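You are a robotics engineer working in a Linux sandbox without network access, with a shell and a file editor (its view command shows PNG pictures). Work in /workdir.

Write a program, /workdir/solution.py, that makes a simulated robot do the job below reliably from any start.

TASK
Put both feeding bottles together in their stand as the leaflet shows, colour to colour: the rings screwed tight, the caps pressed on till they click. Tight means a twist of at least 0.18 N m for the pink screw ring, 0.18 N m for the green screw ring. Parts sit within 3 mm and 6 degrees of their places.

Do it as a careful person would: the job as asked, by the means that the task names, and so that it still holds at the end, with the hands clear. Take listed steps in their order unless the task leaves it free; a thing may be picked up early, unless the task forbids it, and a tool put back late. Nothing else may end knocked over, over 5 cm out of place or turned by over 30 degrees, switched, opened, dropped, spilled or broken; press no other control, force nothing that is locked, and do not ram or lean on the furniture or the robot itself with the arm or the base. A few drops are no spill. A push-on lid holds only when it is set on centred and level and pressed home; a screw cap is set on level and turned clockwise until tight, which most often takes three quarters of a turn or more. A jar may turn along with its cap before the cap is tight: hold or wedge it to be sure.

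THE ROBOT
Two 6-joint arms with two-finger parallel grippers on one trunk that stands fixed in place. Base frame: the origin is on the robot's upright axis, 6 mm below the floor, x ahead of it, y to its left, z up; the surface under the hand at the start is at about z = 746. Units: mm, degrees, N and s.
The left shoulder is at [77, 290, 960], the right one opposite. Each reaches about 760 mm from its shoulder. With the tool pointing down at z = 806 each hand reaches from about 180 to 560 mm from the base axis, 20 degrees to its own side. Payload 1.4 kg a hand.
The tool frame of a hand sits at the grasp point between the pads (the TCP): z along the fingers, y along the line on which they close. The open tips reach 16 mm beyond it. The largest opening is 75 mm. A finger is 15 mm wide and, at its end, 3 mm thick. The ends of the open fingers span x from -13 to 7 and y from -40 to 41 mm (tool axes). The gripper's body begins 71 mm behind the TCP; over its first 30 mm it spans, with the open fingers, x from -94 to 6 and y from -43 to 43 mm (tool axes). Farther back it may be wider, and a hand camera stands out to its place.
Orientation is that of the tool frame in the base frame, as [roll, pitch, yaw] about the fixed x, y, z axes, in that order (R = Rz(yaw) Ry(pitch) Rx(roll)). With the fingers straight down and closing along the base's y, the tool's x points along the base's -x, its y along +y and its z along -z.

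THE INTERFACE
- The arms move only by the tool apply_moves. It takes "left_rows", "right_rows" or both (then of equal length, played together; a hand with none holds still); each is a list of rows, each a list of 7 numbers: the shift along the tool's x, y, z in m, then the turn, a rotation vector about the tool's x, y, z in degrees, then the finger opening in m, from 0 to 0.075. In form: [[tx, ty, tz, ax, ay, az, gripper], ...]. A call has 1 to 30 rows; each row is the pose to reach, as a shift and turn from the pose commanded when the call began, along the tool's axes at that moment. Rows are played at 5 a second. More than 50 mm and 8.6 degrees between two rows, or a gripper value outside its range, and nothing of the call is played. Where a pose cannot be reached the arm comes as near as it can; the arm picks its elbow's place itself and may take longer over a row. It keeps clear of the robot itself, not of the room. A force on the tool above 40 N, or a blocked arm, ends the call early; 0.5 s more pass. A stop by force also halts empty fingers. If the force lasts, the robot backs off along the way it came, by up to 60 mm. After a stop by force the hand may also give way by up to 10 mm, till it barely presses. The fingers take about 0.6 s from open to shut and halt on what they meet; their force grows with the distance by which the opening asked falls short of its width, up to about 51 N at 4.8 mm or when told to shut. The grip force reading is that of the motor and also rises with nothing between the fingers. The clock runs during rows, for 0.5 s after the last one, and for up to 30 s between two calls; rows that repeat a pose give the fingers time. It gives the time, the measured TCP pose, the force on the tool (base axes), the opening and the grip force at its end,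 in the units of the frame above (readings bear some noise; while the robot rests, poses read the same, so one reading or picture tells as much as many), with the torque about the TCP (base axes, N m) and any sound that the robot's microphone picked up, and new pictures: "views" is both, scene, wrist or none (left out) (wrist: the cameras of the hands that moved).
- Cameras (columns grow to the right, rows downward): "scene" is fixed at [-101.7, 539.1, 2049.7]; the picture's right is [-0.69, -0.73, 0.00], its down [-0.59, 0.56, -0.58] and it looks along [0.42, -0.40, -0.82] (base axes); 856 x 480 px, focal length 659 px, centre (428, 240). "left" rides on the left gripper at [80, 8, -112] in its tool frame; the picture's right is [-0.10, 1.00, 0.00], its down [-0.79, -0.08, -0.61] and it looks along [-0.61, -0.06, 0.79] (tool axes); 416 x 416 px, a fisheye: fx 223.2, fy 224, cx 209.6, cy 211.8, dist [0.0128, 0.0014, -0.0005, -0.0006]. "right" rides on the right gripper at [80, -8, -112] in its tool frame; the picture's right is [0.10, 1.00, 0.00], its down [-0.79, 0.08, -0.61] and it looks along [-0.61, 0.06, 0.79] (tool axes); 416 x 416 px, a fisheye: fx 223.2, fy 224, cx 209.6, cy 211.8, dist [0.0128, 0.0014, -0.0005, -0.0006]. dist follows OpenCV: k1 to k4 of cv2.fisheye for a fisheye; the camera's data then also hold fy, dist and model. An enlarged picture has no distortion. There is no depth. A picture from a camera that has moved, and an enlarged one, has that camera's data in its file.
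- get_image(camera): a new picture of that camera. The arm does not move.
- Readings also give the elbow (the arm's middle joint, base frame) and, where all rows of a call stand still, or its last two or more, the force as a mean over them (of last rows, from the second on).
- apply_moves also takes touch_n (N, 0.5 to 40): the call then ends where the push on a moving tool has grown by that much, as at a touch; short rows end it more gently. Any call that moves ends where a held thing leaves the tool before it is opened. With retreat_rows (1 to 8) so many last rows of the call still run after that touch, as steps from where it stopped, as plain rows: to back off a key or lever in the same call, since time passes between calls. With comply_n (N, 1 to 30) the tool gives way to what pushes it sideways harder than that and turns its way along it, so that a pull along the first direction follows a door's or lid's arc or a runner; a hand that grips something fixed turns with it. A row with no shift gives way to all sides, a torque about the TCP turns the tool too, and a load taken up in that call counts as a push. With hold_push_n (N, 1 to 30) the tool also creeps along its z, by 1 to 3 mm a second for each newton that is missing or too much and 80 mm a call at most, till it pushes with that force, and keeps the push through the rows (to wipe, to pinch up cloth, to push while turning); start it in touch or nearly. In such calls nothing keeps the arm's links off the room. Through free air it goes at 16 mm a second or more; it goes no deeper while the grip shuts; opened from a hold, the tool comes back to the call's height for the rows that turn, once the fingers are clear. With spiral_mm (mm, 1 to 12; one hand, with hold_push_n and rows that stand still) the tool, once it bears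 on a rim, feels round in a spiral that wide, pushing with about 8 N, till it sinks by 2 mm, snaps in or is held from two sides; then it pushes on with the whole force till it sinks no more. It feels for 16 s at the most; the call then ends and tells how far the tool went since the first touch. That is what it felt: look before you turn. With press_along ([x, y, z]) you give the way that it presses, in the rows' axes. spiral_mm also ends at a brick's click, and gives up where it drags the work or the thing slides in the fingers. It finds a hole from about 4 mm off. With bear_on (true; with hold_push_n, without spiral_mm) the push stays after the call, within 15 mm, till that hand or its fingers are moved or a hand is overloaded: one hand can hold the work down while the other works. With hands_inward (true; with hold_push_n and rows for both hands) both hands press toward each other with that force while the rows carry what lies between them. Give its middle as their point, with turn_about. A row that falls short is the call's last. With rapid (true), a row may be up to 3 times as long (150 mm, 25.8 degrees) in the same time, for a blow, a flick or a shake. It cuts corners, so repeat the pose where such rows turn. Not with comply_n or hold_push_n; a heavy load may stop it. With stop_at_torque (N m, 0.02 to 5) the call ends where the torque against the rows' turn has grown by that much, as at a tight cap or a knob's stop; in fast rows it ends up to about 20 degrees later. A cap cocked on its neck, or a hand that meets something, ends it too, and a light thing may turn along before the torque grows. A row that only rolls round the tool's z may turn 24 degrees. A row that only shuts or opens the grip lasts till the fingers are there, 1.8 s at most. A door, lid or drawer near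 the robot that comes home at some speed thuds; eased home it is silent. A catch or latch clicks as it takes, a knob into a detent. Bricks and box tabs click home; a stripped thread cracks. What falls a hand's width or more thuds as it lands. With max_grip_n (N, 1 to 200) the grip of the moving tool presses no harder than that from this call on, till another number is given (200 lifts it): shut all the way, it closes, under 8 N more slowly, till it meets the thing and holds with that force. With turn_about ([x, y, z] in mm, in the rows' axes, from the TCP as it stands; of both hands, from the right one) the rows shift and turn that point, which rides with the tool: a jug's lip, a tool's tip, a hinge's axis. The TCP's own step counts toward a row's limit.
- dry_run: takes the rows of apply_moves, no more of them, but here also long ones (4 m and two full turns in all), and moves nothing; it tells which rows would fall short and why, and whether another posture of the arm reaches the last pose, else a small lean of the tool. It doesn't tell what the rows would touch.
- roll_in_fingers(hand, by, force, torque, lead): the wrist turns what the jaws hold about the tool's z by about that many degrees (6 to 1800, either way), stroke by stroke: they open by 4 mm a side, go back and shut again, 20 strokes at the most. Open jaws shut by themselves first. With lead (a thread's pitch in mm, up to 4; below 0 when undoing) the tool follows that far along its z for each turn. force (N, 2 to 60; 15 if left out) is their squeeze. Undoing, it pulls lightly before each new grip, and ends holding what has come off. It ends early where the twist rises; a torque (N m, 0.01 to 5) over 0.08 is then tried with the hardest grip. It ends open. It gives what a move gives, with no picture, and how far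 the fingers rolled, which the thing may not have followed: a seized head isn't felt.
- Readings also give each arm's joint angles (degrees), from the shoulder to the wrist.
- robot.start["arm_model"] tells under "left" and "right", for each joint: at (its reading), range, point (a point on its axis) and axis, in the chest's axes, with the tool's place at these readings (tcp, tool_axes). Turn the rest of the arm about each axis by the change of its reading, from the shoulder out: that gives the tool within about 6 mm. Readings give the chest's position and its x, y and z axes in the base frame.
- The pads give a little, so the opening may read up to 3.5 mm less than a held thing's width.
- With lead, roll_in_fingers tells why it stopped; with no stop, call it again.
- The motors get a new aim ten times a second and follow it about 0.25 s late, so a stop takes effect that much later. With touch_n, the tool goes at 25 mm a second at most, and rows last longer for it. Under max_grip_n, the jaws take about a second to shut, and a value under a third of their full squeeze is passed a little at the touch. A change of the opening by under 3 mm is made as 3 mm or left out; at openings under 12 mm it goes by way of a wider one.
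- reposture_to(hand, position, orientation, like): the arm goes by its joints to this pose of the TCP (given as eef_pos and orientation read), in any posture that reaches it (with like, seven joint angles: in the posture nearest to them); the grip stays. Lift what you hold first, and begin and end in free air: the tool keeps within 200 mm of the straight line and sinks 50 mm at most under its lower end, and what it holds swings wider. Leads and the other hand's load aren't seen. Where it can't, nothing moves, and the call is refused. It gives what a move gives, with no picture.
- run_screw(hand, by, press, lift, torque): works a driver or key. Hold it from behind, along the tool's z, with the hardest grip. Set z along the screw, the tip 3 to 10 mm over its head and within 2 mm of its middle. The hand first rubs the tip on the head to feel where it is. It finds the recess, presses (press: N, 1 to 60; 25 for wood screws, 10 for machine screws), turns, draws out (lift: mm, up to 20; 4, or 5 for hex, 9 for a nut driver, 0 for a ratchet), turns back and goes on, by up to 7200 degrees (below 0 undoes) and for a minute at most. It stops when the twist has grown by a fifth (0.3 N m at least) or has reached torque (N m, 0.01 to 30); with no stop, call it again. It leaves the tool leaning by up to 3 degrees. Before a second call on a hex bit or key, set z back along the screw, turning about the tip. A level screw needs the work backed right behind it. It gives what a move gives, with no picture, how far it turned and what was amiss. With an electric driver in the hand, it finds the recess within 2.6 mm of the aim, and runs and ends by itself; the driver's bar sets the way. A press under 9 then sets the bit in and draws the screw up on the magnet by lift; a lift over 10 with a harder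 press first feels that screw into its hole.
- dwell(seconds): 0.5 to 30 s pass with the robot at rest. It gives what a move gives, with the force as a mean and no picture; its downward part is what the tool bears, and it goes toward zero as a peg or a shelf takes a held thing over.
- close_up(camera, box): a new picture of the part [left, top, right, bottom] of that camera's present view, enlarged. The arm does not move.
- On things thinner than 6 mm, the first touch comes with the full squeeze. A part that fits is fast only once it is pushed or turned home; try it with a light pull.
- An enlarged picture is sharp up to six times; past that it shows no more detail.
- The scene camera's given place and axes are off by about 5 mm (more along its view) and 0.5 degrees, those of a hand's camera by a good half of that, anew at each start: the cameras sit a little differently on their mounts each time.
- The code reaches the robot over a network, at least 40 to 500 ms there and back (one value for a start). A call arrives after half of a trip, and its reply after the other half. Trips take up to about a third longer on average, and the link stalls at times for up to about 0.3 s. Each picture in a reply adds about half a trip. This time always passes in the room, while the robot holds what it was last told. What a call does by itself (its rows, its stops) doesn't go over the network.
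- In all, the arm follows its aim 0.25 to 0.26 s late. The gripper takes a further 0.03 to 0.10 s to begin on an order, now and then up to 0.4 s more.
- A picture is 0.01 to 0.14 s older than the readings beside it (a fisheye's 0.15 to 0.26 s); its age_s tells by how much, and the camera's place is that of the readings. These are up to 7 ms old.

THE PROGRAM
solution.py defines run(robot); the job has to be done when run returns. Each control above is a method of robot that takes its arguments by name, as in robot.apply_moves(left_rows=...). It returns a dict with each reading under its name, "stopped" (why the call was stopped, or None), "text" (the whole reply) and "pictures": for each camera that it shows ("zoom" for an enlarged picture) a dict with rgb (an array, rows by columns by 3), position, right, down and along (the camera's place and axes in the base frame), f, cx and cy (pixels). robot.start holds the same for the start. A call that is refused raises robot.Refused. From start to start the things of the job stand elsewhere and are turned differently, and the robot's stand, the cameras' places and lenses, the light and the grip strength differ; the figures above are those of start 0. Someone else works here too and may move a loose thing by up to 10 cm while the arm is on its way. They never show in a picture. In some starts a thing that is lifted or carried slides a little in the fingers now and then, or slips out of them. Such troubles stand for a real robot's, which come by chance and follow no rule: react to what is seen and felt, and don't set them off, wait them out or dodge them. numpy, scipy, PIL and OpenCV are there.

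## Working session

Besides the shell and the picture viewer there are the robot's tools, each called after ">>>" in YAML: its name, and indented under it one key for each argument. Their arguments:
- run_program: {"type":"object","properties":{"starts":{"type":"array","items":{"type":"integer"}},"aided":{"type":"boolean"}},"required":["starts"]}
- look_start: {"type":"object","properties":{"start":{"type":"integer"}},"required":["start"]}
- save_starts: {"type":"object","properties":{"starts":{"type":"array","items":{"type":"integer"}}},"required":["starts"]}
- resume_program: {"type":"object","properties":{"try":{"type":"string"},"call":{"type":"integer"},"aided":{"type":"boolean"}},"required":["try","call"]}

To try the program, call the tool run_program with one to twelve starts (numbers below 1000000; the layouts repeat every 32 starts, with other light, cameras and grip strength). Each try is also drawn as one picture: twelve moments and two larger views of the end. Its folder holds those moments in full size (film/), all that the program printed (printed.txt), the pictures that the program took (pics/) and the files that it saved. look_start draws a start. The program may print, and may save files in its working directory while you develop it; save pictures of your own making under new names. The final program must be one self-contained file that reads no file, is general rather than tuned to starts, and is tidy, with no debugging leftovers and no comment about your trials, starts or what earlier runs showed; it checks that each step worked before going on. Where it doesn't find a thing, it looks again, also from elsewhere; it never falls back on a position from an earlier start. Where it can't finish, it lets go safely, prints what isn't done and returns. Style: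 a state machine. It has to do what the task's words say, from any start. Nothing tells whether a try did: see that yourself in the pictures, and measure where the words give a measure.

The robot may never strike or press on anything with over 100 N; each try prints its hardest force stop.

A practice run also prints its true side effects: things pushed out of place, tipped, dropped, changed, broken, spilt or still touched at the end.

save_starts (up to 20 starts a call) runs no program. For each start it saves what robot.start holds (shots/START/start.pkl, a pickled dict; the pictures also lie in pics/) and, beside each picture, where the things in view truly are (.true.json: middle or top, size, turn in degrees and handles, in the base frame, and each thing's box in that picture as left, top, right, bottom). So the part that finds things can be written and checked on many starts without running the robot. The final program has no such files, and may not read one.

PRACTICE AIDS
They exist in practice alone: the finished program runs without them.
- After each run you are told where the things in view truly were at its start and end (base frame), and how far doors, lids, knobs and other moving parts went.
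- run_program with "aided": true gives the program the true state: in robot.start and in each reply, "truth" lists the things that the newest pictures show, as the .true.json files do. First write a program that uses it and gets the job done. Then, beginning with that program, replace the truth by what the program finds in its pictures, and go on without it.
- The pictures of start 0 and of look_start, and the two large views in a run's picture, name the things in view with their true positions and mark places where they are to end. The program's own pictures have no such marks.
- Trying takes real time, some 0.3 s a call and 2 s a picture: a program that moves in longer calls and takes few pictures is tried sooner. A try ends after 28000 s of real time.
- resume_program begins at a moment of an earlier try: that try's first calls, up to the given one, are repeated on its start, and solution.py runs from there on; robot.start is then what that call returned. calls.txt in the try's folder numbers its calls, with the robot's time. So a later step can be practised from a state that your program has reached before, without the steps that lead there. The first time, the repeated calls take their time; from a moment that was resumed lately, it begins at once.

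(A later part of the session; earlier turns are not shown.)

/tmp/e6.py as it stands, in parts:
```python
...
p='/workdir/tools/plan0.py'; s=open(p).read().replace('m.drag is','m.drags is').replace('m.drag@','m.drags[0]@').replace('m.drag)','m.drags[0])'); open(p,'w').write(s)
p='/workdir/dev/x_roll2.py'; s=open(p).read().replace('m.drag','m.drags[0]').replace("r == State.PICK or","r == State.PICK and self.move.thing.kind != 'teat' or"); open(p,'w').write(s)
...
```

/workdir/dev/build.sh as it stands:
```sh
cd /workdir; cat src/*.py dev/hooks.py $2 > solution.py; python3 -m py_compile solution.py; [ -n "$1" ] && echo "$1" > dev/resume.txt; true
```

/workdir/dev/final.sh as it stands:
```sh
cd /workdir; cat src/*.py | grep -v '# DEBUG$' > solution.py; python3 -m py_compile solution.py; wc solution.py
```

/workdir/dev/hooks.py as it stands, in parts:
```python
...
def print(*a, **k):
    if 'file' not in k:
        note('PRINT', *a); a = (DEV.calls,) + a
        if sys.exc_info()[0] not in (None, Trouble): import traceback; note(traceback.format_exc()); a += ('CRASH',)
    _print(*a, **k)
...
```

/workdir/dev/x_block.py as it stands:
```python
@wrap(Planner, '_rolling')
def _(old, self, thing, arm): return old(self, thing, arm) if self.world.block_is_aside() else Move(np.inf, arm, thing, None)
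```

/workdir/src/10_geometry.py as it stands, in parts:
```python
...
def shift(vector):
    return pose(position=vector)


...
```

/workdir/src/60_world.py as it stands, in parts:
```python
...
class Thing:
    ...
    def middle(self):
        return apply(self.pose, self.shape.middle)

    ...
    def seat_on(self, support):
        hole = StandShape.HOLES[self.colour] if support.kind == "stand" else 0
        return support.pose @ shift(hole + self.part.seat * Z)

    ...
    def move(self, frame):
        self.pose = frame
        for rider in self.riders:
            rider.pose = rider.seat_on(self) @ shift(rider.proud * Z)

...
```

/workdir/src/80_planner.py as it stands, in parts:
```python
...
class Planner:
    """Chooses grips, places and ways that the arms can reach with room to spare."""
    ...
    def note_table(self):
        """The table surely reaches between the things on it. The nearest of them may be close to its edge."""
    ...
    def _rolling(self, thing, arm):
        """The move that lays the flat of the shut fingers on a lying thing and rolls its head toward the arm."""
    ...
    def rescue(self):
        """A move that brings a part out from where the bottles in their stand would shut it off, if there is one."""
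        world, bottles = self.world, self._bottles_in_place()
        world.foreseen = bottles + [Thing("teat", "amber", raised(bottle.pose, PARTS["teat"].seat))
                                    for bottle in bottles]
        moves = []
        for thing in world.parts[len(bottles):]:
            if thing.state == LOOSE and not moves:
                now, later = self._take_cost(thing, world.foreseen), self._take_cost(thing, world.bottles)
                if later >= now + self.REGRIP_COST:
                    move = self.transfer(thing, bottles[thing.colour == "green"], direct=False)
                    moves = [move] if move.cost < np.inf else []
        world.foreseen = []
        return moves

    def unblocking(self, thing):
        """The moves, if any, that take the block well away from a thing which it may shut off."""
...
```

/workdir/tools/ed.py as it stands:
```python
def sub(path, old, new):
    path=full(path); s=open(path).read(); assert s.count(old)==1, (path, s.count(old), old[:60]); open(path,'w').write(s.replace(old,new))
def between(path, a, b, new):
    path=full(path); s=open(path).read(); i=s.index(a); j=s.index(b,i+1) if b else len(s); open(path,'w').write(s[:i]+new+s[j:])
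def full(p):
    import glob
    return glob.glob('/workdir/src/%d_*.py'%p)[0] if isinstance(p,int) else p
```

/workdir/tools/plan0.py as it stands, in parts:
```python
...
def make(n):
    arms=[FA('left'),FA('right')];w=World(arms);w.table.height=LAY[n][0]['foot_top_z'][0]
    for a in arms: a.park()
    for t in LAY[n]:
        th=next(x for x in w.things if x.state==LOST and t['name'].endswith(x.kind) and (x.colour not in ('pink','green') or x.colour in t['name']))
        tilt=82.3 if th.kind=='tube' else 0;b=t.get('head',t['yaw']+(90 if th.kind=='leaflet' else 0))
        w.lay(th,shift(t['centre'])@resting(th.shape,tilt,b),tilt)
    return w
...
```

View /workdir/runs/070_start122/film.png

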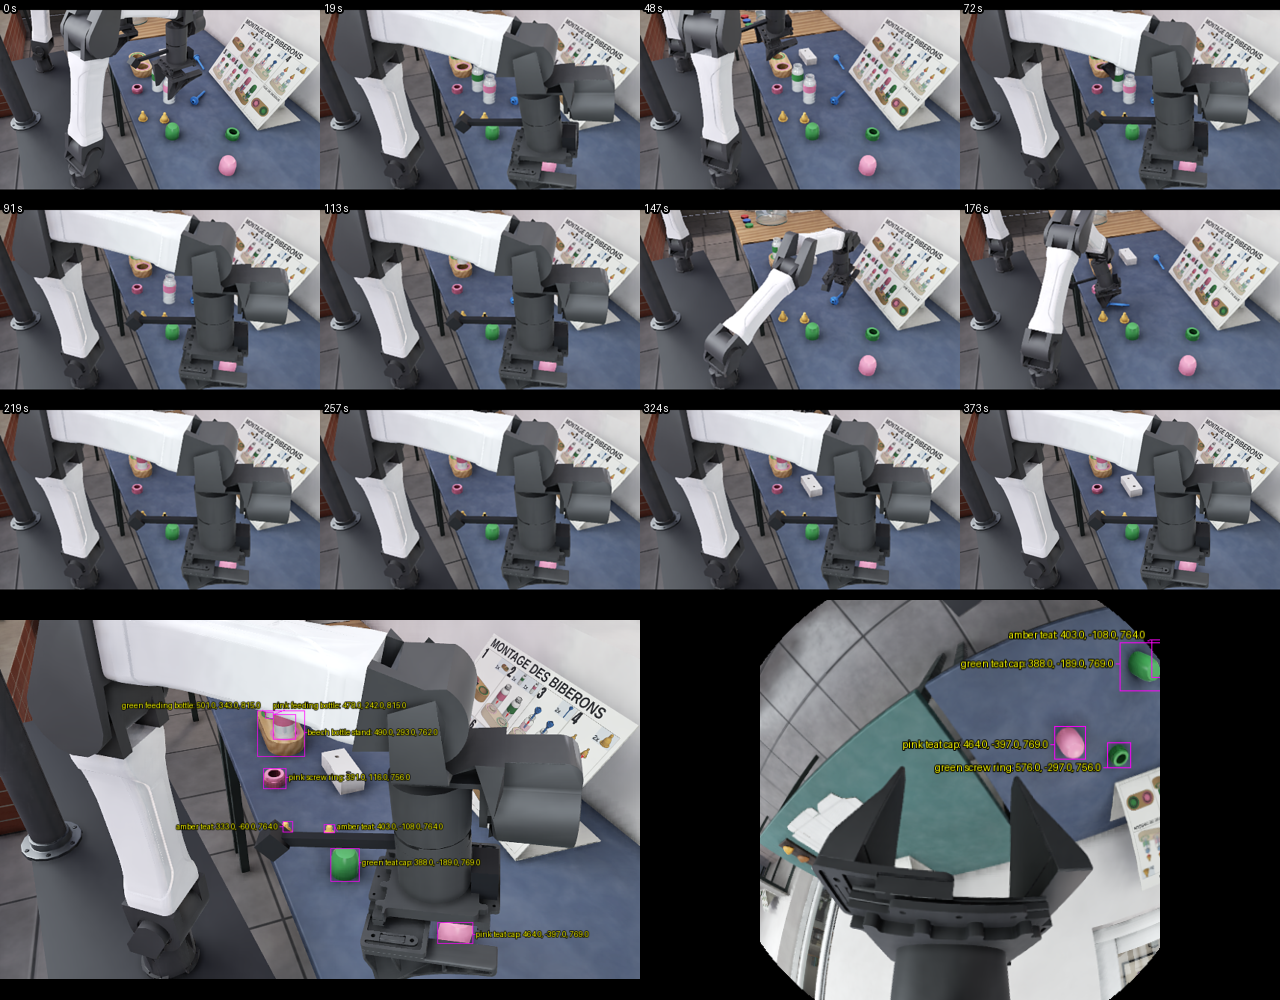

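```bash
cd /workdir && cat tools/fartube2.py | head -60; ls runs/070_start122/st | tail -5; cat dev/hooks.py | head -80
```

```text
import sys,time; sys.path.insert(0,'/workdir/tools')
from plan0 import *
def rolled2(m,r,share):
    t=m.thing;P=t.pose;apex=apply(P,-30*Z);side=unit(np.cross(Z,P[:3,2]));L=m.drags[0]@side/2*r.uniform(.7,1.4)
    t.move(shift((m.drags[0]@P[:3,2])*P[:3,2]*[1,1,0]*.5+side*L*(1-share))@about(apex,np.degrees(L/130)*share*Z)@P)
for n in map(int,sys.argv[1:]):
    out=[]; t0=time.time()
    for seed in {90:(1,3,12,20,21),0:(1,3,8,12,17,20,21),2:(3,8,12)}[n]:
        r=np.random.default_rng(seed); w=make(n); dz=r.uniform(732,751)-w.table.height; w.table.height+=dz; c=r.normal(0,2,2)
        for t in w.things:
            if t.pose is not None: t.move(shift(np.r_[c,dz])@t.pose)
        for a in w.arms: a.nudge(np.r_[r.normal(0,(0.5, 0.6, 0.8, 3.5, 1.8, 2.5)),np.zeros(24)])
        p=Planner(w); p.random=r; p.note_table(); t=max(w.parts[2:4],key=lambda t:t.middle[0]); share=(.25,.5,.75,1)[seed%4]; k=0; res='X'; res0=''
        for _ in range(20):
            m=p.transfer(t,p._bottles_in_place()[0],direct=False,may_clear=False)
            if m.cost==np.inf:
                p.daring+=1
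                for b in p.unblocking(t):
                    res0=f'B{b.cost:.0f}'
                    if b.cost<np.inf: w.lay(w.block,b.rest,0); res0+=f'{w.block.middle[:2]}l{np.degrees(np.arcsin(b.grip[2,1])):.0f}/{p.restoring().cost:.0f}'
                if p.daring>3: break
            elif m.drags is not None: rolled2(m,r,share); k+=1
            else: res=f'h{apply(m.grip,PAD)[2]:.0f}s{np.degrees(np.arcsin(abs(m.grip[2,1]))):.0f}'; break
        out.append(f'{k}{res0}:{res}'+(f'{t.middle[:2]}{heading(t.pose[:3,2]):.0f}' if res=='X' else ''))
    print(n,*out,'%.0fs'%(time.time()-t0),flush=True)
0199_RECOVER
0199_SEARCH
0202_CHOOSE
0202_FINISH
0202_RECOVER
# ======== development hooks
import os, pickle, time, sys
np.set_printoptions(suppress=True, precision=1, linewidth=220)
START = int(os.getcwd().split('start')[-1].split('_')[0])
class DEV: calls = 0; truth = None; log = open('log.txt', 'w'); moved = set(); aided = False; watch = False; verbose = False
def note(*a): print(DEV.calls, *a, file=DEV.log, flush=True)
def wrap(cls, name):
    def deco(f):
        old = getattr(cls, name); setattr(cls, name, lambda *a, **k: f(old, *a, **k))
    return deco
@wrap(Body, 'call')
def _(old, self, control, **k):
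    DEV.calls += 1
    if control == 'apply_moves' and DEV.aided and DEV.watch: k['views'] = 'wrist'
    r = old(self, control, **k)
    if 'truth' in r: DEV.truth = r['truth']['things'] if isinstance(r['truth'], dict) else r['truth']
    ex = [l for l in r['text'].split('\n') if not l.startswith(('left_', 'right_', 'time_s', 'chest', 'left joints allow', 'right joints allow', 'picture', 'stops so far'))]
    if ex and control not in ('close_up', 'get_image'): note('   !!', control, [e[:200] for e in ex])
    return r
def true_error(thing, frame):
    c = apply(frame, thing.shape.middle); ts = [t for t in (DEV.truth or []) if t['name'].endswith(thing.kind) and (thing.colour not in ('pink', 'green') or thing.colour in t['name'])]
    if not ts: return ''
    t = min(ts, key=lambda t: norm(t['centre'] - c)); return f"err {c - t['centre']} tilt {angle_between(frame[:3, 2], Z):.0f}/{t['tilt']}"
@wrap(Eyes, '_view')
def _(old, self, arm, shot):
    v = old(self, arm, shot); v.number = DEV.calls; v.drawn = cv2.resize(shot['rgb'][..., ::-1], None, fx=1.5, fy=1.5); v.lines = 0; save_view(v); v.shot = {k: x for k, x in shot.items() if k != 'rgb'}; cv2.imwrite(f'v/{v.number:04d}.png', shot['rgb']); return v
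def save_view(v): os.makedirs('v', exist_ok=True); cv2.imwrite(f'v/{v.number:04d}.jpg', v.drawn)
def draw_fit(v, thing, fit):
    if not hasattr(fit, 'trace') or getattr(fit, 'drawn', 0): return
    fit.drawn = 1; _, px, ok = fit.trace
    for u, a in zip(px, ok): cv2.circle(v.drawn, tuple(np.int32(((u + .5) * 1.5 - .5) * 16)), 12, (0, 255, 255) if a == 1 else (255, 255, 0) if a else (0, 0, 255), -1, 16, 4)
    v.lines += 1; cv2.putText(v.drawn, f'{thing} {fit.support:.2f} {fit.seen:.2f}', (4, 620 - 16 * v.lines), 0, .5, (255, 255, 0)); save_view(v)
@wrap(Eyes, 'fit')
def _(old, self, view, thing, *a, **k):
    TRACES.clear(); f = old(self, view, thing, *a, **k)
    if TRACES: f.trace = TRACES[0]
    return f
@wrap(Eyes, 'measure')
def _(old, self, view, thing, *a, **k):
    f = old(self, view, thing, *a, **k)
    if not f.good and (f.seen > .6 or view.fisheye is None): note('   miss', thing, f'{f.support:.2f} {f.seen:.2f}'); draw_fit(view, thing, f)
    return f
@wrap(Eyes, '_fit_new')
def _(old, self, view, thing, tilt, guess, slack):
    f = old(self, view, thing, tilt, guess, slack)
    if view.fisheye is None and f.support > .6: note('     cand', thing, tilt, f'{f.support:.2f} {f.detail:.2f} {f.seen:.2f}')
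    return f
@wrap(Belief, 'correct')
def _(old, self, slopes, miss, weight):
    DEV.surprise = miss @ np.linalg.solve(np.eye(6) + weight @ self.doubt_about(slopes), weight) @ miss
    return old(self, slopes, miss, weight)
@wrap(Eyes, 'learn')
def _(old, self, view, thing, fit):
    old(self, view, thing, fit); draw_fit(view, thing, fit)
    if view.fisheye is None or DEV.surprise > 12 or thing.kind == 'leaflet': note('   saw', view.arm.name[0], thing, f'{fit.support:.2f} {fit.seen:.2f} s{DEV.surprise:.0f}', thing.middle, true_error(thing, thing.pose))
@wrap(Thing, 'become')
def _(old, self, state):
    if state == LOST and self.state != HELD: note('   LOST', self)
    old(self, state)
@wrap(World, 'lay')
def _(old, self, thing, frame, tilt, *a): note('   FOUND', thing, tilt); old(self, thing, frame, tilt, *a)
def report(world):
    for arm in world.arms: note(arm.name, np.array2string(np.delete(arm.errors, np.r_[12:18]), precision=2))
    note('table', round(world.table.height, 1))
    for t in world.things: note(' ', t, t.state, *((t.middle, true_error(t, t.pose)) if t.pose is not None else ()))

import zlib, io
def off(a, b): return step_between(b, a)
@wrap(Arm, 'settle')
def _(old, self, target, *a, **k):
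    e, n = off(self.tool, target), DEV.calls; old(self, target, *a, **k); note('   settle', e, '->', off(self.tool, target), DEV.calls - n)
@wrap(Arm, 'line')
def _(old, self, *a, **k): old(self, *a, **k); note('   line', off(self.tool, a[-1]), 'F', self.wrench[:3], self.opening)
@wrap(Arm, 'shut')
def _(old, self, *a): old(self, *a); note('   shut', self.opening)
@wrap(Arm, 'follow')
def _(old, self, path, *a, **k):
    old(self, path, *a, **k)
    if DEV.state in (State.TIGHTEN, State.PRESS, State.SCREW):
        o = DEV.job.world.other(self)
```

```bash
cd /workdir && cat tools/plan0.py | head -40; cat > tools/t070.py <<'E'
import sys,time; sys.path.insert(0,'/workdir/tools')
from plan0 import *
for bottles_in in (0,1):
  for blk in (None,(532,59),(450,-250),(3000,0)):
    w=make(90); p=Planner(w); p.note_table()
    if bottles_in:
        for b in w.bottles: b.move(b.seat_on(w.stand))
    if blk: w.block.move(shift(np.r_[blk,0]-w.block.middle*[1,1,0])@w.block.pose)
    t=max(w.parts[2:4],key=lambda t:t.middle[0])
    print(bottles_in,blk,t.middle,[round(p._rolling(t,a).cost,1) for a in w.arms])
E
python3 tools/t070.py
```

```text
import sys,pickle,time;sys.path.insert(0,'/workdir/tools');import lib;S=lib.load();from sol import *
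np.set_printoptions(suppress=True,precision=0,linewidth=200)
LAY=pickle.load(open('/workdir/shots/layouts.pkl','rb'))
class FA(ArmModel):
    SWEEP=Arm.SWEEP;gap=75;take=Arm.take
    def goto(s,q): s.readings=s.readings_for(q);s.torques=weight_torques(s.readings);s.nudge(0)
    def park(s): s.goto(joint_angles(spin(Z,45*s.side)@shift((270,0,50))@spin(Y,170)))
def make(n):
    arms=[FA('left'),FA('right')];w=World(arms);w.table.height=LAY[n][0]['foot_top_z'][0]
    for a in arms: a.park()
    for t in LAY[n]:
        th=next(x for x in w.things if x.state==LOST and t['name'].endswith(x.kind) and (x.colour not in ('pink','green') or x.colour in t['name']))
        tilt=82.3 if th.kind=='tube' else 0;b=t.get('head',t['yaw']+(90 if th.kind=='leaflet' else 0))
        w.lay(th,shift(t['centre'])@resting(th.shape,tilt,b),tilt)
    return w
def alpha(m): 
    g=m.grip;return np.degrees(np.arctan2(-g[2,0],-g[2,2]))
def rolled(m):
    t=m.thing;P=t.pose;apex=apply(P,-30*Z);L=m.drags[0]@np.cross(Z,P[:3,2])/2;t.move(shift((m.drags[0]@P[:3,2])*P[:3,2]*[1,1,0]*.5)@about(apex,np.degrees(L/130)*.75*Z)@P)
    return f'ROLL{norm(m.drags[0]):.0f}:{m.cost:.0f}>{heading(t.pose[:3,2]):.0f}'
_cl=Planner._clearing
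def _clearing(self,thing,cost):
    m=_cl(self,thing,cost)
    if m: CLEARED.append(f'CLEAR({m.thing} for {thing} {cost:.0f})')
    return m
Planner._clearing=_clearing;CLEARED=[]
def main(n):
    w=make(n);p=Planner(w);p.note_table();t0=time.time();out=[]
    for _ in range(15):
        ms=p.rescue()
        if not ms: break
        m=ms[0]
        if m.drags is not None: out.append('R'+rolled(m));continue
        out.append(f'RESCUE {m.thing.kind} {alpha(m):.0f}:{m.cost:.0f}');m.thing.move(m.rest)
    for kind in PARTS:
        todo=[t for t in w.parts if t.kind==kind];free=list(w.parts[:2])
        for _ in range(18):
            if not todo: break
            ms=[p.transfer(t,s) for t in todo for s in ([w.stand] if kind=='bottle' else [b for b in free if t.part.colour or b.colour==t.colour])]
            m=min(ms,key=lambda m:m.cost)
0 None [774. 170. 761.] [np.float64(122.1), np.float64(inf)]
0 (532, 59) [774. 170. 761.] [np.float64(37.4), np.float64(inf)]
0 (450, -250) [774. 170. 761.] [np.float64(37.4), np.float64(inf)]
0 (3000, 0) [774. 170. 761.] [np.float64(37.4), np.float64(inf)]
1 None [774. 170. 761.] [np.float64(inf), np.float64(inf)]
1 (532, 59) [774. 170. 761.] [np.float64(153.0), np.float64(inf)]
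1 (450, -250) [774. 170. 761.] [np.float64(153.0), np.float64(inf)]
1 (3000, 0) [774. 170. 761.] [np.float64(153.0), np.float64(inf)]
```

```bash
cd /workdir && python3 - <<'E'
import sys; sys.path.insert(0,'tools')
from ed import *
sub(80,'''                    moves = [move] if move.cost < np.inf else []
        world.foreseen = []
''','''                    options = [move] if move.cost < np.inf else self.unblocking(thing)
                    moves = [option for option in options if option.cost < np.inf]
        world.foreseen = []
''')
E
sed -n 40,60p tools/plan0.py; cat tools/planall.sh; bash dev/build.sh '' dev/x_block.py
```

```text
            m=min(ms,key=lambda m:m.cost)
            if m.cost==np.inf:
                t=todo.pop(0);out.append(f'**{kind} FAIL {t.middle}**');s=w.stand if kind=='bottle' else [b for b in free if t.part.colour or b.colour==t.colour][0]
            elif m.drags is not None: out.append(rolled(m));continue
            else:
                t,s=m.thing,m.support;out.append(f'{kind[:2]}{m.arm.name[0].upper()}{alpha(m):.0f}{"" if s else ">"}:{m.cost:.0f}')
                if not s: t.move(m.rest);continue
                todo.remove(t)
            t.move(t.seat_on(s))
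            if kind!='bottle': t.mount(s);free.remove(s)
            if kind=='ring':
                m=p.regrip(t,True);a=m.arm;a.goto(a.angles_for(t.pose@m.grip));a.opening=48;a.take(t);k=len(p.stroke(a,t.pose,1));a.load=None;t.mount(s)
                a.park();m=p.regrip(t,False);a=m.arm;a.goto(a.angles_for(t.pose@m.grip));P=s.pose;a.take(s);t1=time.time()
                a.goto(a.angles_for(raised(a.tool,60)))
                try:
                    fr,g=p.meeting(a);r1=p.route(a,a.angles_for(fr@inverse(a.hold)));a.goto(r1[-1]);o=w.other(a);r2=p.route(o,o.angles_for(fr@g@shift(-60*Z)))
                    out.append(f'[{k} {alpha(m):.0f} {fr[:3,3]} t{angle_between(fr[:3,2],Z):.0f} {len(p.stroke(a,fr,1))} {len(r1)}{len(r2)} {time.time()-t1:.0f}s]')
                except Trouble as e: out.append('**'+str(e))
                a.load=None;s.become(LOOSE);s.move(P);a.park();a.opening=75
    print(n,' '.join(out+CLEARED),'%.0fs'%(time.time()-t0),flush=True)
if __name__=='__main__':
export OMP_NUM_THREADS=1 OPENBLAS_NUM_THREADS=1; cd /workdir; echo "$@" | xargs -n 1 -P 2 python3 tools/plan0.py 2>&1 | sort -n | sed -E 's/ (bo|te|ca|tu|ri)[LR]-?[0-9]+:[1-9]\b//g; s/ \[[0-9]+ -?[0-9]+ \[[^]]*\][^]]*\]//g'
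```

>>> run_program:
  starts: [122,1090,1088]

```text
start 122: the program ran to its end; ended at 1308 s after 711 calls; force stops 0; side effects: none; picture: runs/071_start122/film.png
truly, at the start (base frame, mm): beech bottle stand middle [490.0, 292.0, 762.0], turned 78.0 degrees; pink feeding bottle middle [479.0, -13.0, 807.0], turned 23.0 degrees; blue vent tube middle [600.0, -61.0, 757.0], turned -63.0 degrees; amber teat middle [403.0, -108.0, 764.0], turned -157.0 degrees; green feeding bottle middle [477.0, 83.0, 807.0], turned 112.0 degrees; blue vent tube middle [774.0, 170.0, 757.0], turned 165.0 degrees; amber teat middle [333.0, -60.0, 764.0], turned 16.0 degrees; pink screw ring middle [391.0, 116.0, 756.0], turned -86.0 degrees; pink teat cap middle [464.0, -397.0, 769.0], turned 3.0 degrees; green screw ring middle [576.0, -297.0, 756.0], turned -152.0 degrees; green teat cap middle [388.0, -189.0, 769.0], turned -139.0 degrees; white draining block middle [654.0, 296.0, 762.0], turned -99.0 degrees
truly, at the end (base frame, mm): beech bottle stand middle [490.0, 293.0, 762.0], turned 78.0 degrees; pink feeding bottle middle [478.0, 242.0, 815.0], turned 45.0 degrees; blue vent tube middle [499.0, 343.0, 836.0], turned -75.0 degrees; green feeding bottle middle [500.0, 343.0, 815.0], turned 0.0 degrees; blue vent tube middle [477.0, 242.0, 836.0], turned -150.0 degrees; pink screw ring middle [478.0, 242.0, 878.0], turned 21.0 degrees; pink teat cap middle [478.0, 242.0, 908.0], turned 100.0 degrees; green screw ring middle [500.0, 343.0, 878.0], turned -70.0 degrees; green teat cap middle [500.0, 343.0, 908.0], turned -91.0 degrees
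92 lift: stopped in row 8 (right hand): the held thing left the tool; the commanded pose is now the measured one
142 choose: no way was found to handle the blue tube
173 choose: no way was found to handle the blue tube
711 Both bottles are put together in their stand.

start 1090: the program ran to its end; ended at 1337 s after 624 calls; force stops 0; side effects: none; picture: runs/071_start1090/film.png
truly, at the start (base frame, mm): beech bottle stand middle [533.0, 84.0, 768.0], turned 7.0 degrees; pink feeding bottle middle [290.0, -87.0, 813.0], turned -93.0 degrees; blue vent tube middle [464.0, 324.0, 762.0], turned -56.0 degrees; amber teat middle [563.0, -138.0, 770.0], turned -97.0 degrees; green feeding bottle middle [627.0, -66.0, 813.0], turned 18.0 degrees; blue vent tube middle [740.0, 268.0, 762.0], turned -157.0 degrees; amber teat middle [467.0, 217.0, 770.0], turned -91.0 degrees; pink screw ring middle [381.0, -30.0, 761.0], turned 95.0 degrees; pink teat cap middle [478.0, -96.0, 775.0], turned 175.0 degrees; green screw ring middle [324.0, -386.0, 761.0], turned 86.0 degrees; green teat cap middle [492.0, -274.0, 775.0], turned 73.0 degrees; white draining block middle [610.0, 223.0, 768.0], turned -102.0 degrees
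truly, at the end (base frame, mm): beech bottle stand middle [533.0, 84.0, 768.0], turned 6.0 degrees; pink feeding bottle middle [481.0, 78.0, 821.0], turned -138.0 degrees; blue vent tube middle [480.0, 78.0, 842.0], turned 42.0 degrees; green feeding bottle middle [585.0, 90.0, 821.0], turned -143.0 degrees; blue vent tube middle [585.0, 89.0, 842.0], turned 79.0 degrees; pink screw ring middle [481.0, 78.0, 883.0], turned 162.0 degrees; pink teat cap middle [481.0, 78.0, 913.0], turned -168.0 degrees; green screw ring middle [585.0, 90.0, 883.0], turned -144.0 degrees; green teat cap middle [585.0, 90.0, 913.0], turned 49.0 degrees
600 carry: there is no free way for the left arm
624 Both bottles are put together in their stand.

start 1088: the program ran to its end; ended at 1475 s after 784 calls; force stops 1, the hardest at 40 N; side effects: none; picture: runs/071_start1088/film.png
truly, at the start (base frame, mm): beech bottle stand middle [494.0, -19.0, 753.0], turned -14.0 degrees; pink feeding bottle middle [630.0, -409.0, 798.0], turned -101.0 degrees; blue vent tube middle [459.0, 196.0, 748.0], turned -9.0 degrees; amber teat middle [435.0, -333.0, 755.0], turned 52.0 degrees; green feeding bottle middle [482.0, 308.0, 798.0], turned -80.0 degrees; blue vent tube middle [796.0, 297.0, 747.0], turned -18.0 degrees; amber teat middle [640.0, -29.0, 755.0], turned -127.0 degrees; pink screw ring middle [617.0, 103.0, 747.0], turned -167.0 degrees; pink teat cap middle [339.0, -196.0, 760.0], turned -123.0 degrees; green screw ring middle [324.0, -398.0, 747.0], turned 0.0 degrees; green teat cap middle [490.0, -210.0, 760.0], turned 109.0 degrees; white draining block middle [620.0, 244.0, 753.0], turned -98.0 degrees
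truly, at the end (base frame, mm): beech bottle stand middle [493.0, -19.0, 753.0], turned -15.0 degrees; pink feeding bottle middle [443.0, -5.0, 806.0], turned 171.0 degrees; green feeding bottle middle [544.0, -32.0, 806.0], turned 68.0 degrees; blue vent tube middle [443.0, -4.0, 827.0], turned -123.0 degrees; pink screw ring middle [443.0, -5.0, 869.0], turned -119.0 degrees; pink teat cap middle [443.0, -5.0, 899.0], turned -105.0 degrees; green screw ring middle [544.0, -32.0, 869.0], turned 50.0 degrees; green teat cap middle [544.0, -32.0, 899.0], turned 174.0 degrees
80 pick: the left arm fell short
199 pick: stopped in row 3 (left hand): the force on the tool passed its limit at 40 N (the readings are from after the stop); the commanded pose is now the measured one
512 clamp: stopped in row 15 (right hand): the held thing left the tool; the commanded pose is now the measured one
568 clamp: stopped in row 12 (right hand): the held thing left the tool; the commanded pose is now the measured one
784 Both bottles are put together in their stand.
```

```bash
cd /workdir && awk '$1>=60 && $1<=215' runs/071_start1088/log.txt | grep -v "cand\|leaflet" | cut -c1-200 | tail -150
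```

```text
60    saw l blue tube 0.99 1.00 s2 [771.2 310.2 746.3] 
60 CHOOSE
60 DRAG
63    settle [-4.1 -2.9  1.5 -0.1 -0.2 -0.4] -> [-0.3  1.3 -0.4  0.2 -0.5  1.5] 1
64    line [ 3.2 -2.2  6.8 -0.1 -1.4 -0.2] F [-8.1 -1.   4.2] 0.0
65    line [-0.3 -2.6 -2.3 -0.2 -0.2 -0.3] F [12.9  1.8 -6.6] 0.0
66    line [ 2.3 -1.9  4.   0.  -0.8 -0.2] F [ 6.3  0.5 -4.1] 0.0
66    LOST blue tube
66 CHOOSE
66 SEARCH
70    FOUND blue tube 82.3
70    saw l blue tube 0.98 1.00 s1 [752.3 327.6 746.1] 
70 CHOOSE
70 PICK left blue tube to [708.3 279.8 738.2] cost 33 alpha -45 h 101 [ -2.  78. -55. -58.  17.  43.] 
80    !! apply_moves ['left hand out of reach, approached as far as the arm can: row 1 (row 1: the arm is stretched; short by 8.0 mm and 2.0 degrees)']
80 PRINT pick: the left arm fell short
80 RECOVER
82    line [-17.   -0.9 -22.4  -0.1   3.1  -0.1] F [ 5.  -1.6  0.8] 63.8
82 CHOOSE
82 PICK right amber teat to [ 510.  -400.   733.4] cost 16 alpha 40 h 16 [ 25.  74. -45. -69.   0.  -0.] 
88    settle [-2.  -2.8 -4.3  0.3  0.3 -0.2] -> [ 0.2 -0.3 -1.8  0.6 -0.5 -0.1] 1
89    saw r amber teat 1.00 0.86 s4 [642.1 -31.6 754.1] 
90    line [-0.8  0.4 -1.5  0.2  0.3  0. ] F [ 0.2 -0.4  3.3] 58.1
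91    saw r amber teat 0.89 0.42 s1 [642.  -31.5 754.1] 
91    settle [-0.7  0.   0.2  0.2  0.4  0. ] -> [-0.7  0.   0.2  0.2  0.4  0. ] 0
92    shut 20.4
92 LIFT
93    line [ 0.7  1.4 -0.6  0.1 -0.2  0. ] F [-0.5 -0.7 -3.9] 20.9
93 CARRY
95    miss wood stand 0.09 0.92
96    in hand True amber teat 0.94 0.73 0 [ 0.1 -0.4  0.2  0.1  0.1  0.1] 
96    settle [-1.7  1.5  1.   0.1  0.4 -0.3] -> [-1.7  1.5  1.   0.1  0.4 -0.3] 0
96 SET_DOWN
97    line [-0.8  0.   1.2 -0.2  0.1 -0. ] F [1.6 1.3 3.1] 20.9
98    settle [-0.8  0.   7.2 -0.2  0.1 -0. ] -> [ 0.5 -0.7  1.8 -0.5 -0.1  0.2] 1
98 RELEASE
100    line [ 2.  -1.2 -0.6  0.1  0.1 -0.1] F [ 3.  -0.8 -4.4] 57.8
100 CHECK
101    miss wood stand 0.01 0.89
102    FOUND amber teat 0
102    saw r amber teat 1.00 1.00 s1 [ 508.5 -401.3  755. ] 
102 CHOOSE
102 PICK right pink bottle to wood stand cost 2 alpha 35 h 86 [-11.  55. -25. -64.   1.   1.] 
104    settle [ 0.6 -0.6  0.  -0.3 -0.2  0. ] -> [ 0.6 -0.6  0.  -0.3 -0.2  0. ] 0
105    saw r pink bottle 0.95 1.00 s1 [ 627.8 -413.2  798. ] 
106    line [-1.3  0.  -0.9 -0.2  0.2  0.1] F [-0.1  1.5  3.4] 74.9
107    saw r pink bottle 0.90 1.00 s0 [ 627.8 -413.2  798. ] 
109    settle [-1.2 -0.1  1.3 -0.3  0.1  0. ] -> [ 0.9 -0.2  1.1 -0.2 -0.3 -0.2] 2
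110    shut 51.1
110 LIFT
111    line [-1.4  0.5 -0.5 -0.   0.1  0. ] F [-0.9  0.7 -4.7] 51.1
111 CARRY
114    in hand True pink bottle 0.98 0.66 0 [-0.6 -0.2 -0.3 -0.1 -0.3  0. ] 
114    settle [-1.1 -2.2  0.3 -0.1 -0.1  0. ] -> [-1.1 -2.2  0.3 -0.1 -0.1  0. ] 0
114 ALIGN
115    line [-0.8 -1.2 -2.  -0.1  0.2 -0.1] F [0.6 0.8 3. ] 51.1
116    saw r wood stand 0.82 0.56 s1 [495.  -20.4 753.2] 
116    in hand True pink bottle 0.96 0.70 0 [-0.   0.1 -0.  -0.1  0.1  0.1] 
126    settle [-0.9 -1.5  4.9 -0.1  0.3 -0.1] -> [ 1.   1.2  1.4  0.   0.2 -0.1] 10
126 LOWER
128    settle [ 1.   1.2 12.4  0.   0.2 -0.1] -> [ 1.7  0.9  0.8 -0.5  0.9 -0.2] 2
129    line [ 1.4 -0.4  2.6  0.2 -0.1 -0.2] F [1.2 2.  7.7] 51.1
129 RELEASE
132    line [-0.4 -0.2 -1.3 -0.  -0.   0.1] F [-1.3 -0.1 -4.9] 74.9
132 CHECK
133    saw r wood stand 0.91 0.59 s0 [495.  -20.4 753.2] 
133    FOUND pink bottle 0
133    saw r pink bottle 0.92 1.00 s2 [445.5  -7.4 806.3] 
133    find_at True pink bottle ['0.92 1.00', '0.90 1.00'] [ 0.9  0.3  0.1  0.  -0.  -0. ]
133 CHOOSE
133 PICK left green bottle to wood stand cost 3 alpha 35 h 86 [ -6.  26.  21. -68.  28.  50.] 
136    settle [ 1.8  2.6  2.8 -0.  -0.9  0.1] -> [ 1.8  2.6  2.8 -0.  -0.9  0.1] 0
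137    saw l green bottle 0.94 1.00 s1 [483.9 307.6 798.5] 
138    line [-0.2  1.   0.9 -0.  -0.2  0.1] F [-1.2  1.   3.6] 74.9
139    saw l green bottle 0.97 1.00 s1 [483.9 307.4 798.5] 
142    settle [-0.5  1.4  2.9  0.  -0.1  0.1] -> [ 0.4 -0.9 -0.2 -0.  -0.1 -0.1] 3
143    shut 50.9
143 LIFT
144    line [-1.3 -0.3 -2.8  0.   0.4 -0. ] F [-0.9 -0.3 -4.8] 50.9
144 CARRY
147    in hand True green bottle 0.96 0.72 0 [-0.8  0.5 -0.5 -0.1 -0.5  0.1] 
149    settle [ 2.6  2.7  1.6 -0.5 -0.6  0.4] -> [-0.6  1.4 -2.5 -0.3 -0.1  0.3] 2
149 ALIGN
150    line [ 0.4  1.2 -3.9  0.2  0.1  0.3] F [-2.6  1.4  1.5] 50.9
151    saw l wood stand 0.80 0.57 s2 [494.7 -20.8 753.5] 
151    in hand True green bottle 0.94 0.71 0 [-0.3  0.5 -0.1 -0.1 -0.1  0. ] 
157    settle [0.3 1.2 3.1 0.2 0.1 0.3] -> [ 0.6 -0.1  0.4 -0.   0.   0.3] 6
157 LOWER
158    settle [ 0.6 -0.1 11.4 -0.   0.   0.3] -> [1.3 0.1 0.9 0.2 0.2 0.2] 1
159    line [ 2.7 -0.9  0.6 -0.3 -0.3  0.1] F [ 4.4 -3.7  6.8] 50.9
159 RELEASE
162    line [ 0.6 -0.5  0.3 -0.1 -0.2 -0. ] F [ 0.1 -0.8 -4.2] 74.9
162 CHECK
163    saw l wood stand 0.78 0.57 s1 [495.1 -20.6 753.6] 
163    FOUND green bottle 0
163    saw l green bottle 0.94 1.00 s1 [546.5 -34.6 806.5] 
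163    find_at True green bottle ['0.94 1.00', '0.95 1.00'] [ 1.  -1.3 -0.  -0.   0.  -0. ]
163 CHOOSE
163 PICK left blue tube to green bottle cost 8 alpha 75 h 101 [-29.  52.  -8. -40.   6. -62.] 
165    saw l pink ring 0.96 1.00 s15 [618.7 100.5 746.7] 
165    settle [-2.3 -2.5 -1.4  0.1 -0.2 -0.1] -> [-2.3 -2.5 -1.4  0.1 -0.2 -0.1] 0
166    saw l blue tube 0.99 1.00 s1 [460.1 192.8 747.7] 
167    line [-0.8  0.7 -0.4  0.1 -0.2 -0.1] F [-0.3 -1.3  3.9] 64.1
168    saw l blue tube 0.96 1.00 s25 [460.3 193.2 747.8] 
172    settle [-2.1 -0.2  1.2 -0.  -0.1 -0.1] -> [-0.3  0.3  0.1 -0.5 -0.2  0.2] 4
173    shut 35.5
173 LIFT
174    line [ 0.4 -0.5 -2.   0.  -0.  -0. ] F [-0.2  0.2 -4.4] 35.5
174 CARRY
177    in hand True blue tube 0.97 0.80 0 [ 1.8  0.9  0.5 -0.2  0.7  0.6] 
177    settle [ 1.8  0.8  1.1  0.7 -0.7 -0.1] -> [ 1.8  0.8  1.1  0.7 -0.7 -0.1] 0
177 ALIGN
178    line [ 1.6  0.1  0.3 -0.  -0.5 -0.1] F [ 0.5 -0.5  3.8] 35.3
179    saw l green bottle 0.88 1.00 s3 [546.4 -36.2 805.6] 
179    in hand True blue tube 0.96 0.31 0 [-0.1  0.2  0.  -0.  -0.2  0.1] 
185    settle [ 1.7  2.1  7.9 -0.2 -0.8 -0.1] -> [-0.8 -0.2  0.2 -0.1  0.2 -0.4] 6
185 LOWER
187    settle [-0.8 -0.2 11.2 -0.1  0.2 -0.4] -> [ 0.   0.6 -1.8  0.7  0.6  0. ] 2
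187    settle [0.  0.6 1.2 0.7 0.6 0. ] -> [0.  0.6 1.2 0.7 0.6 0. ] 0
187 RELEASE
189    line [ 0.3 -0.7 -2.7 -0.1 -0.3 -0. ] F [-1.6  0.1 -4.7] 64.3
189 CHECK
190    saw l green bottle 0.95 1.00 s1 [547.5 -35.2 805.7] 
190    saw l blue tube 0.81 1.00 s0 [547.9 -34.2 827.2] 
190    find_at True blue tube ['0.81 1.00', '0.83 0.87'] [0.4 1.  0.5 0.  0.  0. ]
190 CHOOSE
190 PICK left blue tube to pink bottle cost 23 alpha -45 h 101 [ -2.  79. -57. -58.  17.  43.] 
194    settle [-6.5  1.  -8.2  0.1  1.  -0.5] -> [-2.   0.3  2.8 -0.2 -0.2 -0.5] 2
195    saw l blue tube 0.97 1.00 s15 [759.5 329.6 746.9] 
196    line [ 7.1  0.4  0.6 -0.2 -1.4 -0. ] F [2.3 0.  1.3] 64.3
197    saw l blue tube 0.90 1.00 s1 [759.8 329.7 746.8] 
199    !! apply_moves ['stopped in row 3 (left hand): the force on the tool passed its limit at 40 N (the readings are from after the stop); the commanded pose is now the measured one']
199 PRINT pick: stopped in row 3 (left hand): the force on the tool passed its limit at 40 N (the readings are from after the stop); the commanded pose is now the measured one
199 RECOVER
200    line [ -9.2   0.6 -10.4   0.3   1.5  -0.2] F [ 0.3  0.9 -3.4] 64.3
200 CHOOSE
200 PICK left blue tube to pink bottle cost 18 alpha -35 h 101 [ -5.  79. -53. -65.  29.  38.] 
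203    settle [ 5.2  0.   2.6 -0.1 -0.4  0.3] -> [2.4 0.3 2.6 0.1 0.5 0.3] 1
204    saw l blue tube 0.86 1.00 s5 [756.7 328.3 746.9] 
205    line [-1.1  1.7 -0.6  0.1  0.2  0.3] F [ 2.3 -0.4  2.6] 64.3
206    saw l blue tube 0.89 1.00 s9 [756.1 328.4 746.6] 
208    settle [0.8 1.1 3.3 0.  0.1 0.6] -> [ 0.  -0.4  0.6 -0.3  0.2  0.4] 2
209    shut 35.0
209 LIFT
210    line [-1.   0.2  0.6 -0.  -0.1 -0. ] F [-2.4  0.7 -4.7] 35.0
210 CARRY
214    in hand True blue tube 1.00 0.60 0 [-0.3  0.4  0.5 -0.2 -0.3 -0.1] 
214    settle [ 0.6  2.3  0.6 -0.1  0.1  0.3] -> [ 0.6  2.3  0.6 -0.1  0.1  0.3] 0
214 ALIGN
215    line [-0.4  2.2  0.3  0.1  0.1  0.2] F [0.5 0.1 3.7] 35.0
```

```bash
cd /workdir && bash dev/final.sh && awk 'length>120' solution.py | wc -l; grep -n -i "debug\|open(\|pickle\|truth\|start [0-9]\|trial" solution.py; timeout 560 bash tools/planall.sh $(seq 0 31)
```

```text
  2534  14740 128580 solution.py
0
962:    def open(self, gap):
2446:        holder.open(WIDE_OPEN)
2468:        arm.open(self.move.thing.part.opening)
2500:                arm.open(WIDE_OPEN)
2523:                arm.open(WIDE_OPEN)
0 RROLL22:75>-111 RROLL25:74>-115 RROLL34:93>-121 RROLL22:110>-124 RROLL21:106>-128 RROLL56:74>-137 RROLL61:37>-146 RROLL60:29>-156 RROLL66:28>-166 RESCUE teat 40:15 tuL-35:14 riR40:10 38s
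1 tuL115>:11 riR45:12 25s
2 RROLL43:47>122 RESCUE tube -35:34 tuL-65>:8 riR15>:15 riL40:10 41s
3 RESCUE teat 50:13 tuR-95>:11 tuL115>:13 riR50:10 45s
4 tuL-65>:10 riL45:11 21s
5 tuL95>:9 27s
6 15s
7 tuL85:10 tuL115>:12 30s
8 tuL115>:10 21s
9 tuL-65>:9 tuL105>:12 riR45:12 44s
10 tuL115>:17 riR40:10 23s
11 tuL-85>:9 tuL105>:10 teL15:10 40s
12 RESCUE tube -45:30 33s
13 riL0:11 22s
14 riR45:13 41s
15 11s
16 10s
17 tuL115>:10 riL45:12 28s
18 tuL105>:9 28s
19 tuL-65>:10 riL15>:13 43s
20 tuL115>:12 tuL125>:30 39s
21 RESCUE teat -10:19 tuL115>:11 riL0:16 52s
22 tuL115>:16 26s
23 tuL95>:11 tuL-95>:12 42s
24 RESCUE ring 50:22 tuR-75>:15 teL20>:7 32s
25 RESCUE tube -35:45 tuR-35:15 riL45:16 33s
26 tuR125>:25 teR-10>:13 49s
27 tuL-85>:10 tuL115>:13 41s
28 tuL115>:16 riR45:17 24s
29 tuL95>:8 29s
30 14s
31 tuL115>:12 26s
```

```bash
cd /workdir && cp solution.py dev/final_072.py && rm -rf dev/src_072 && cp -r src dev/src_072
```

```text
(no output)
```

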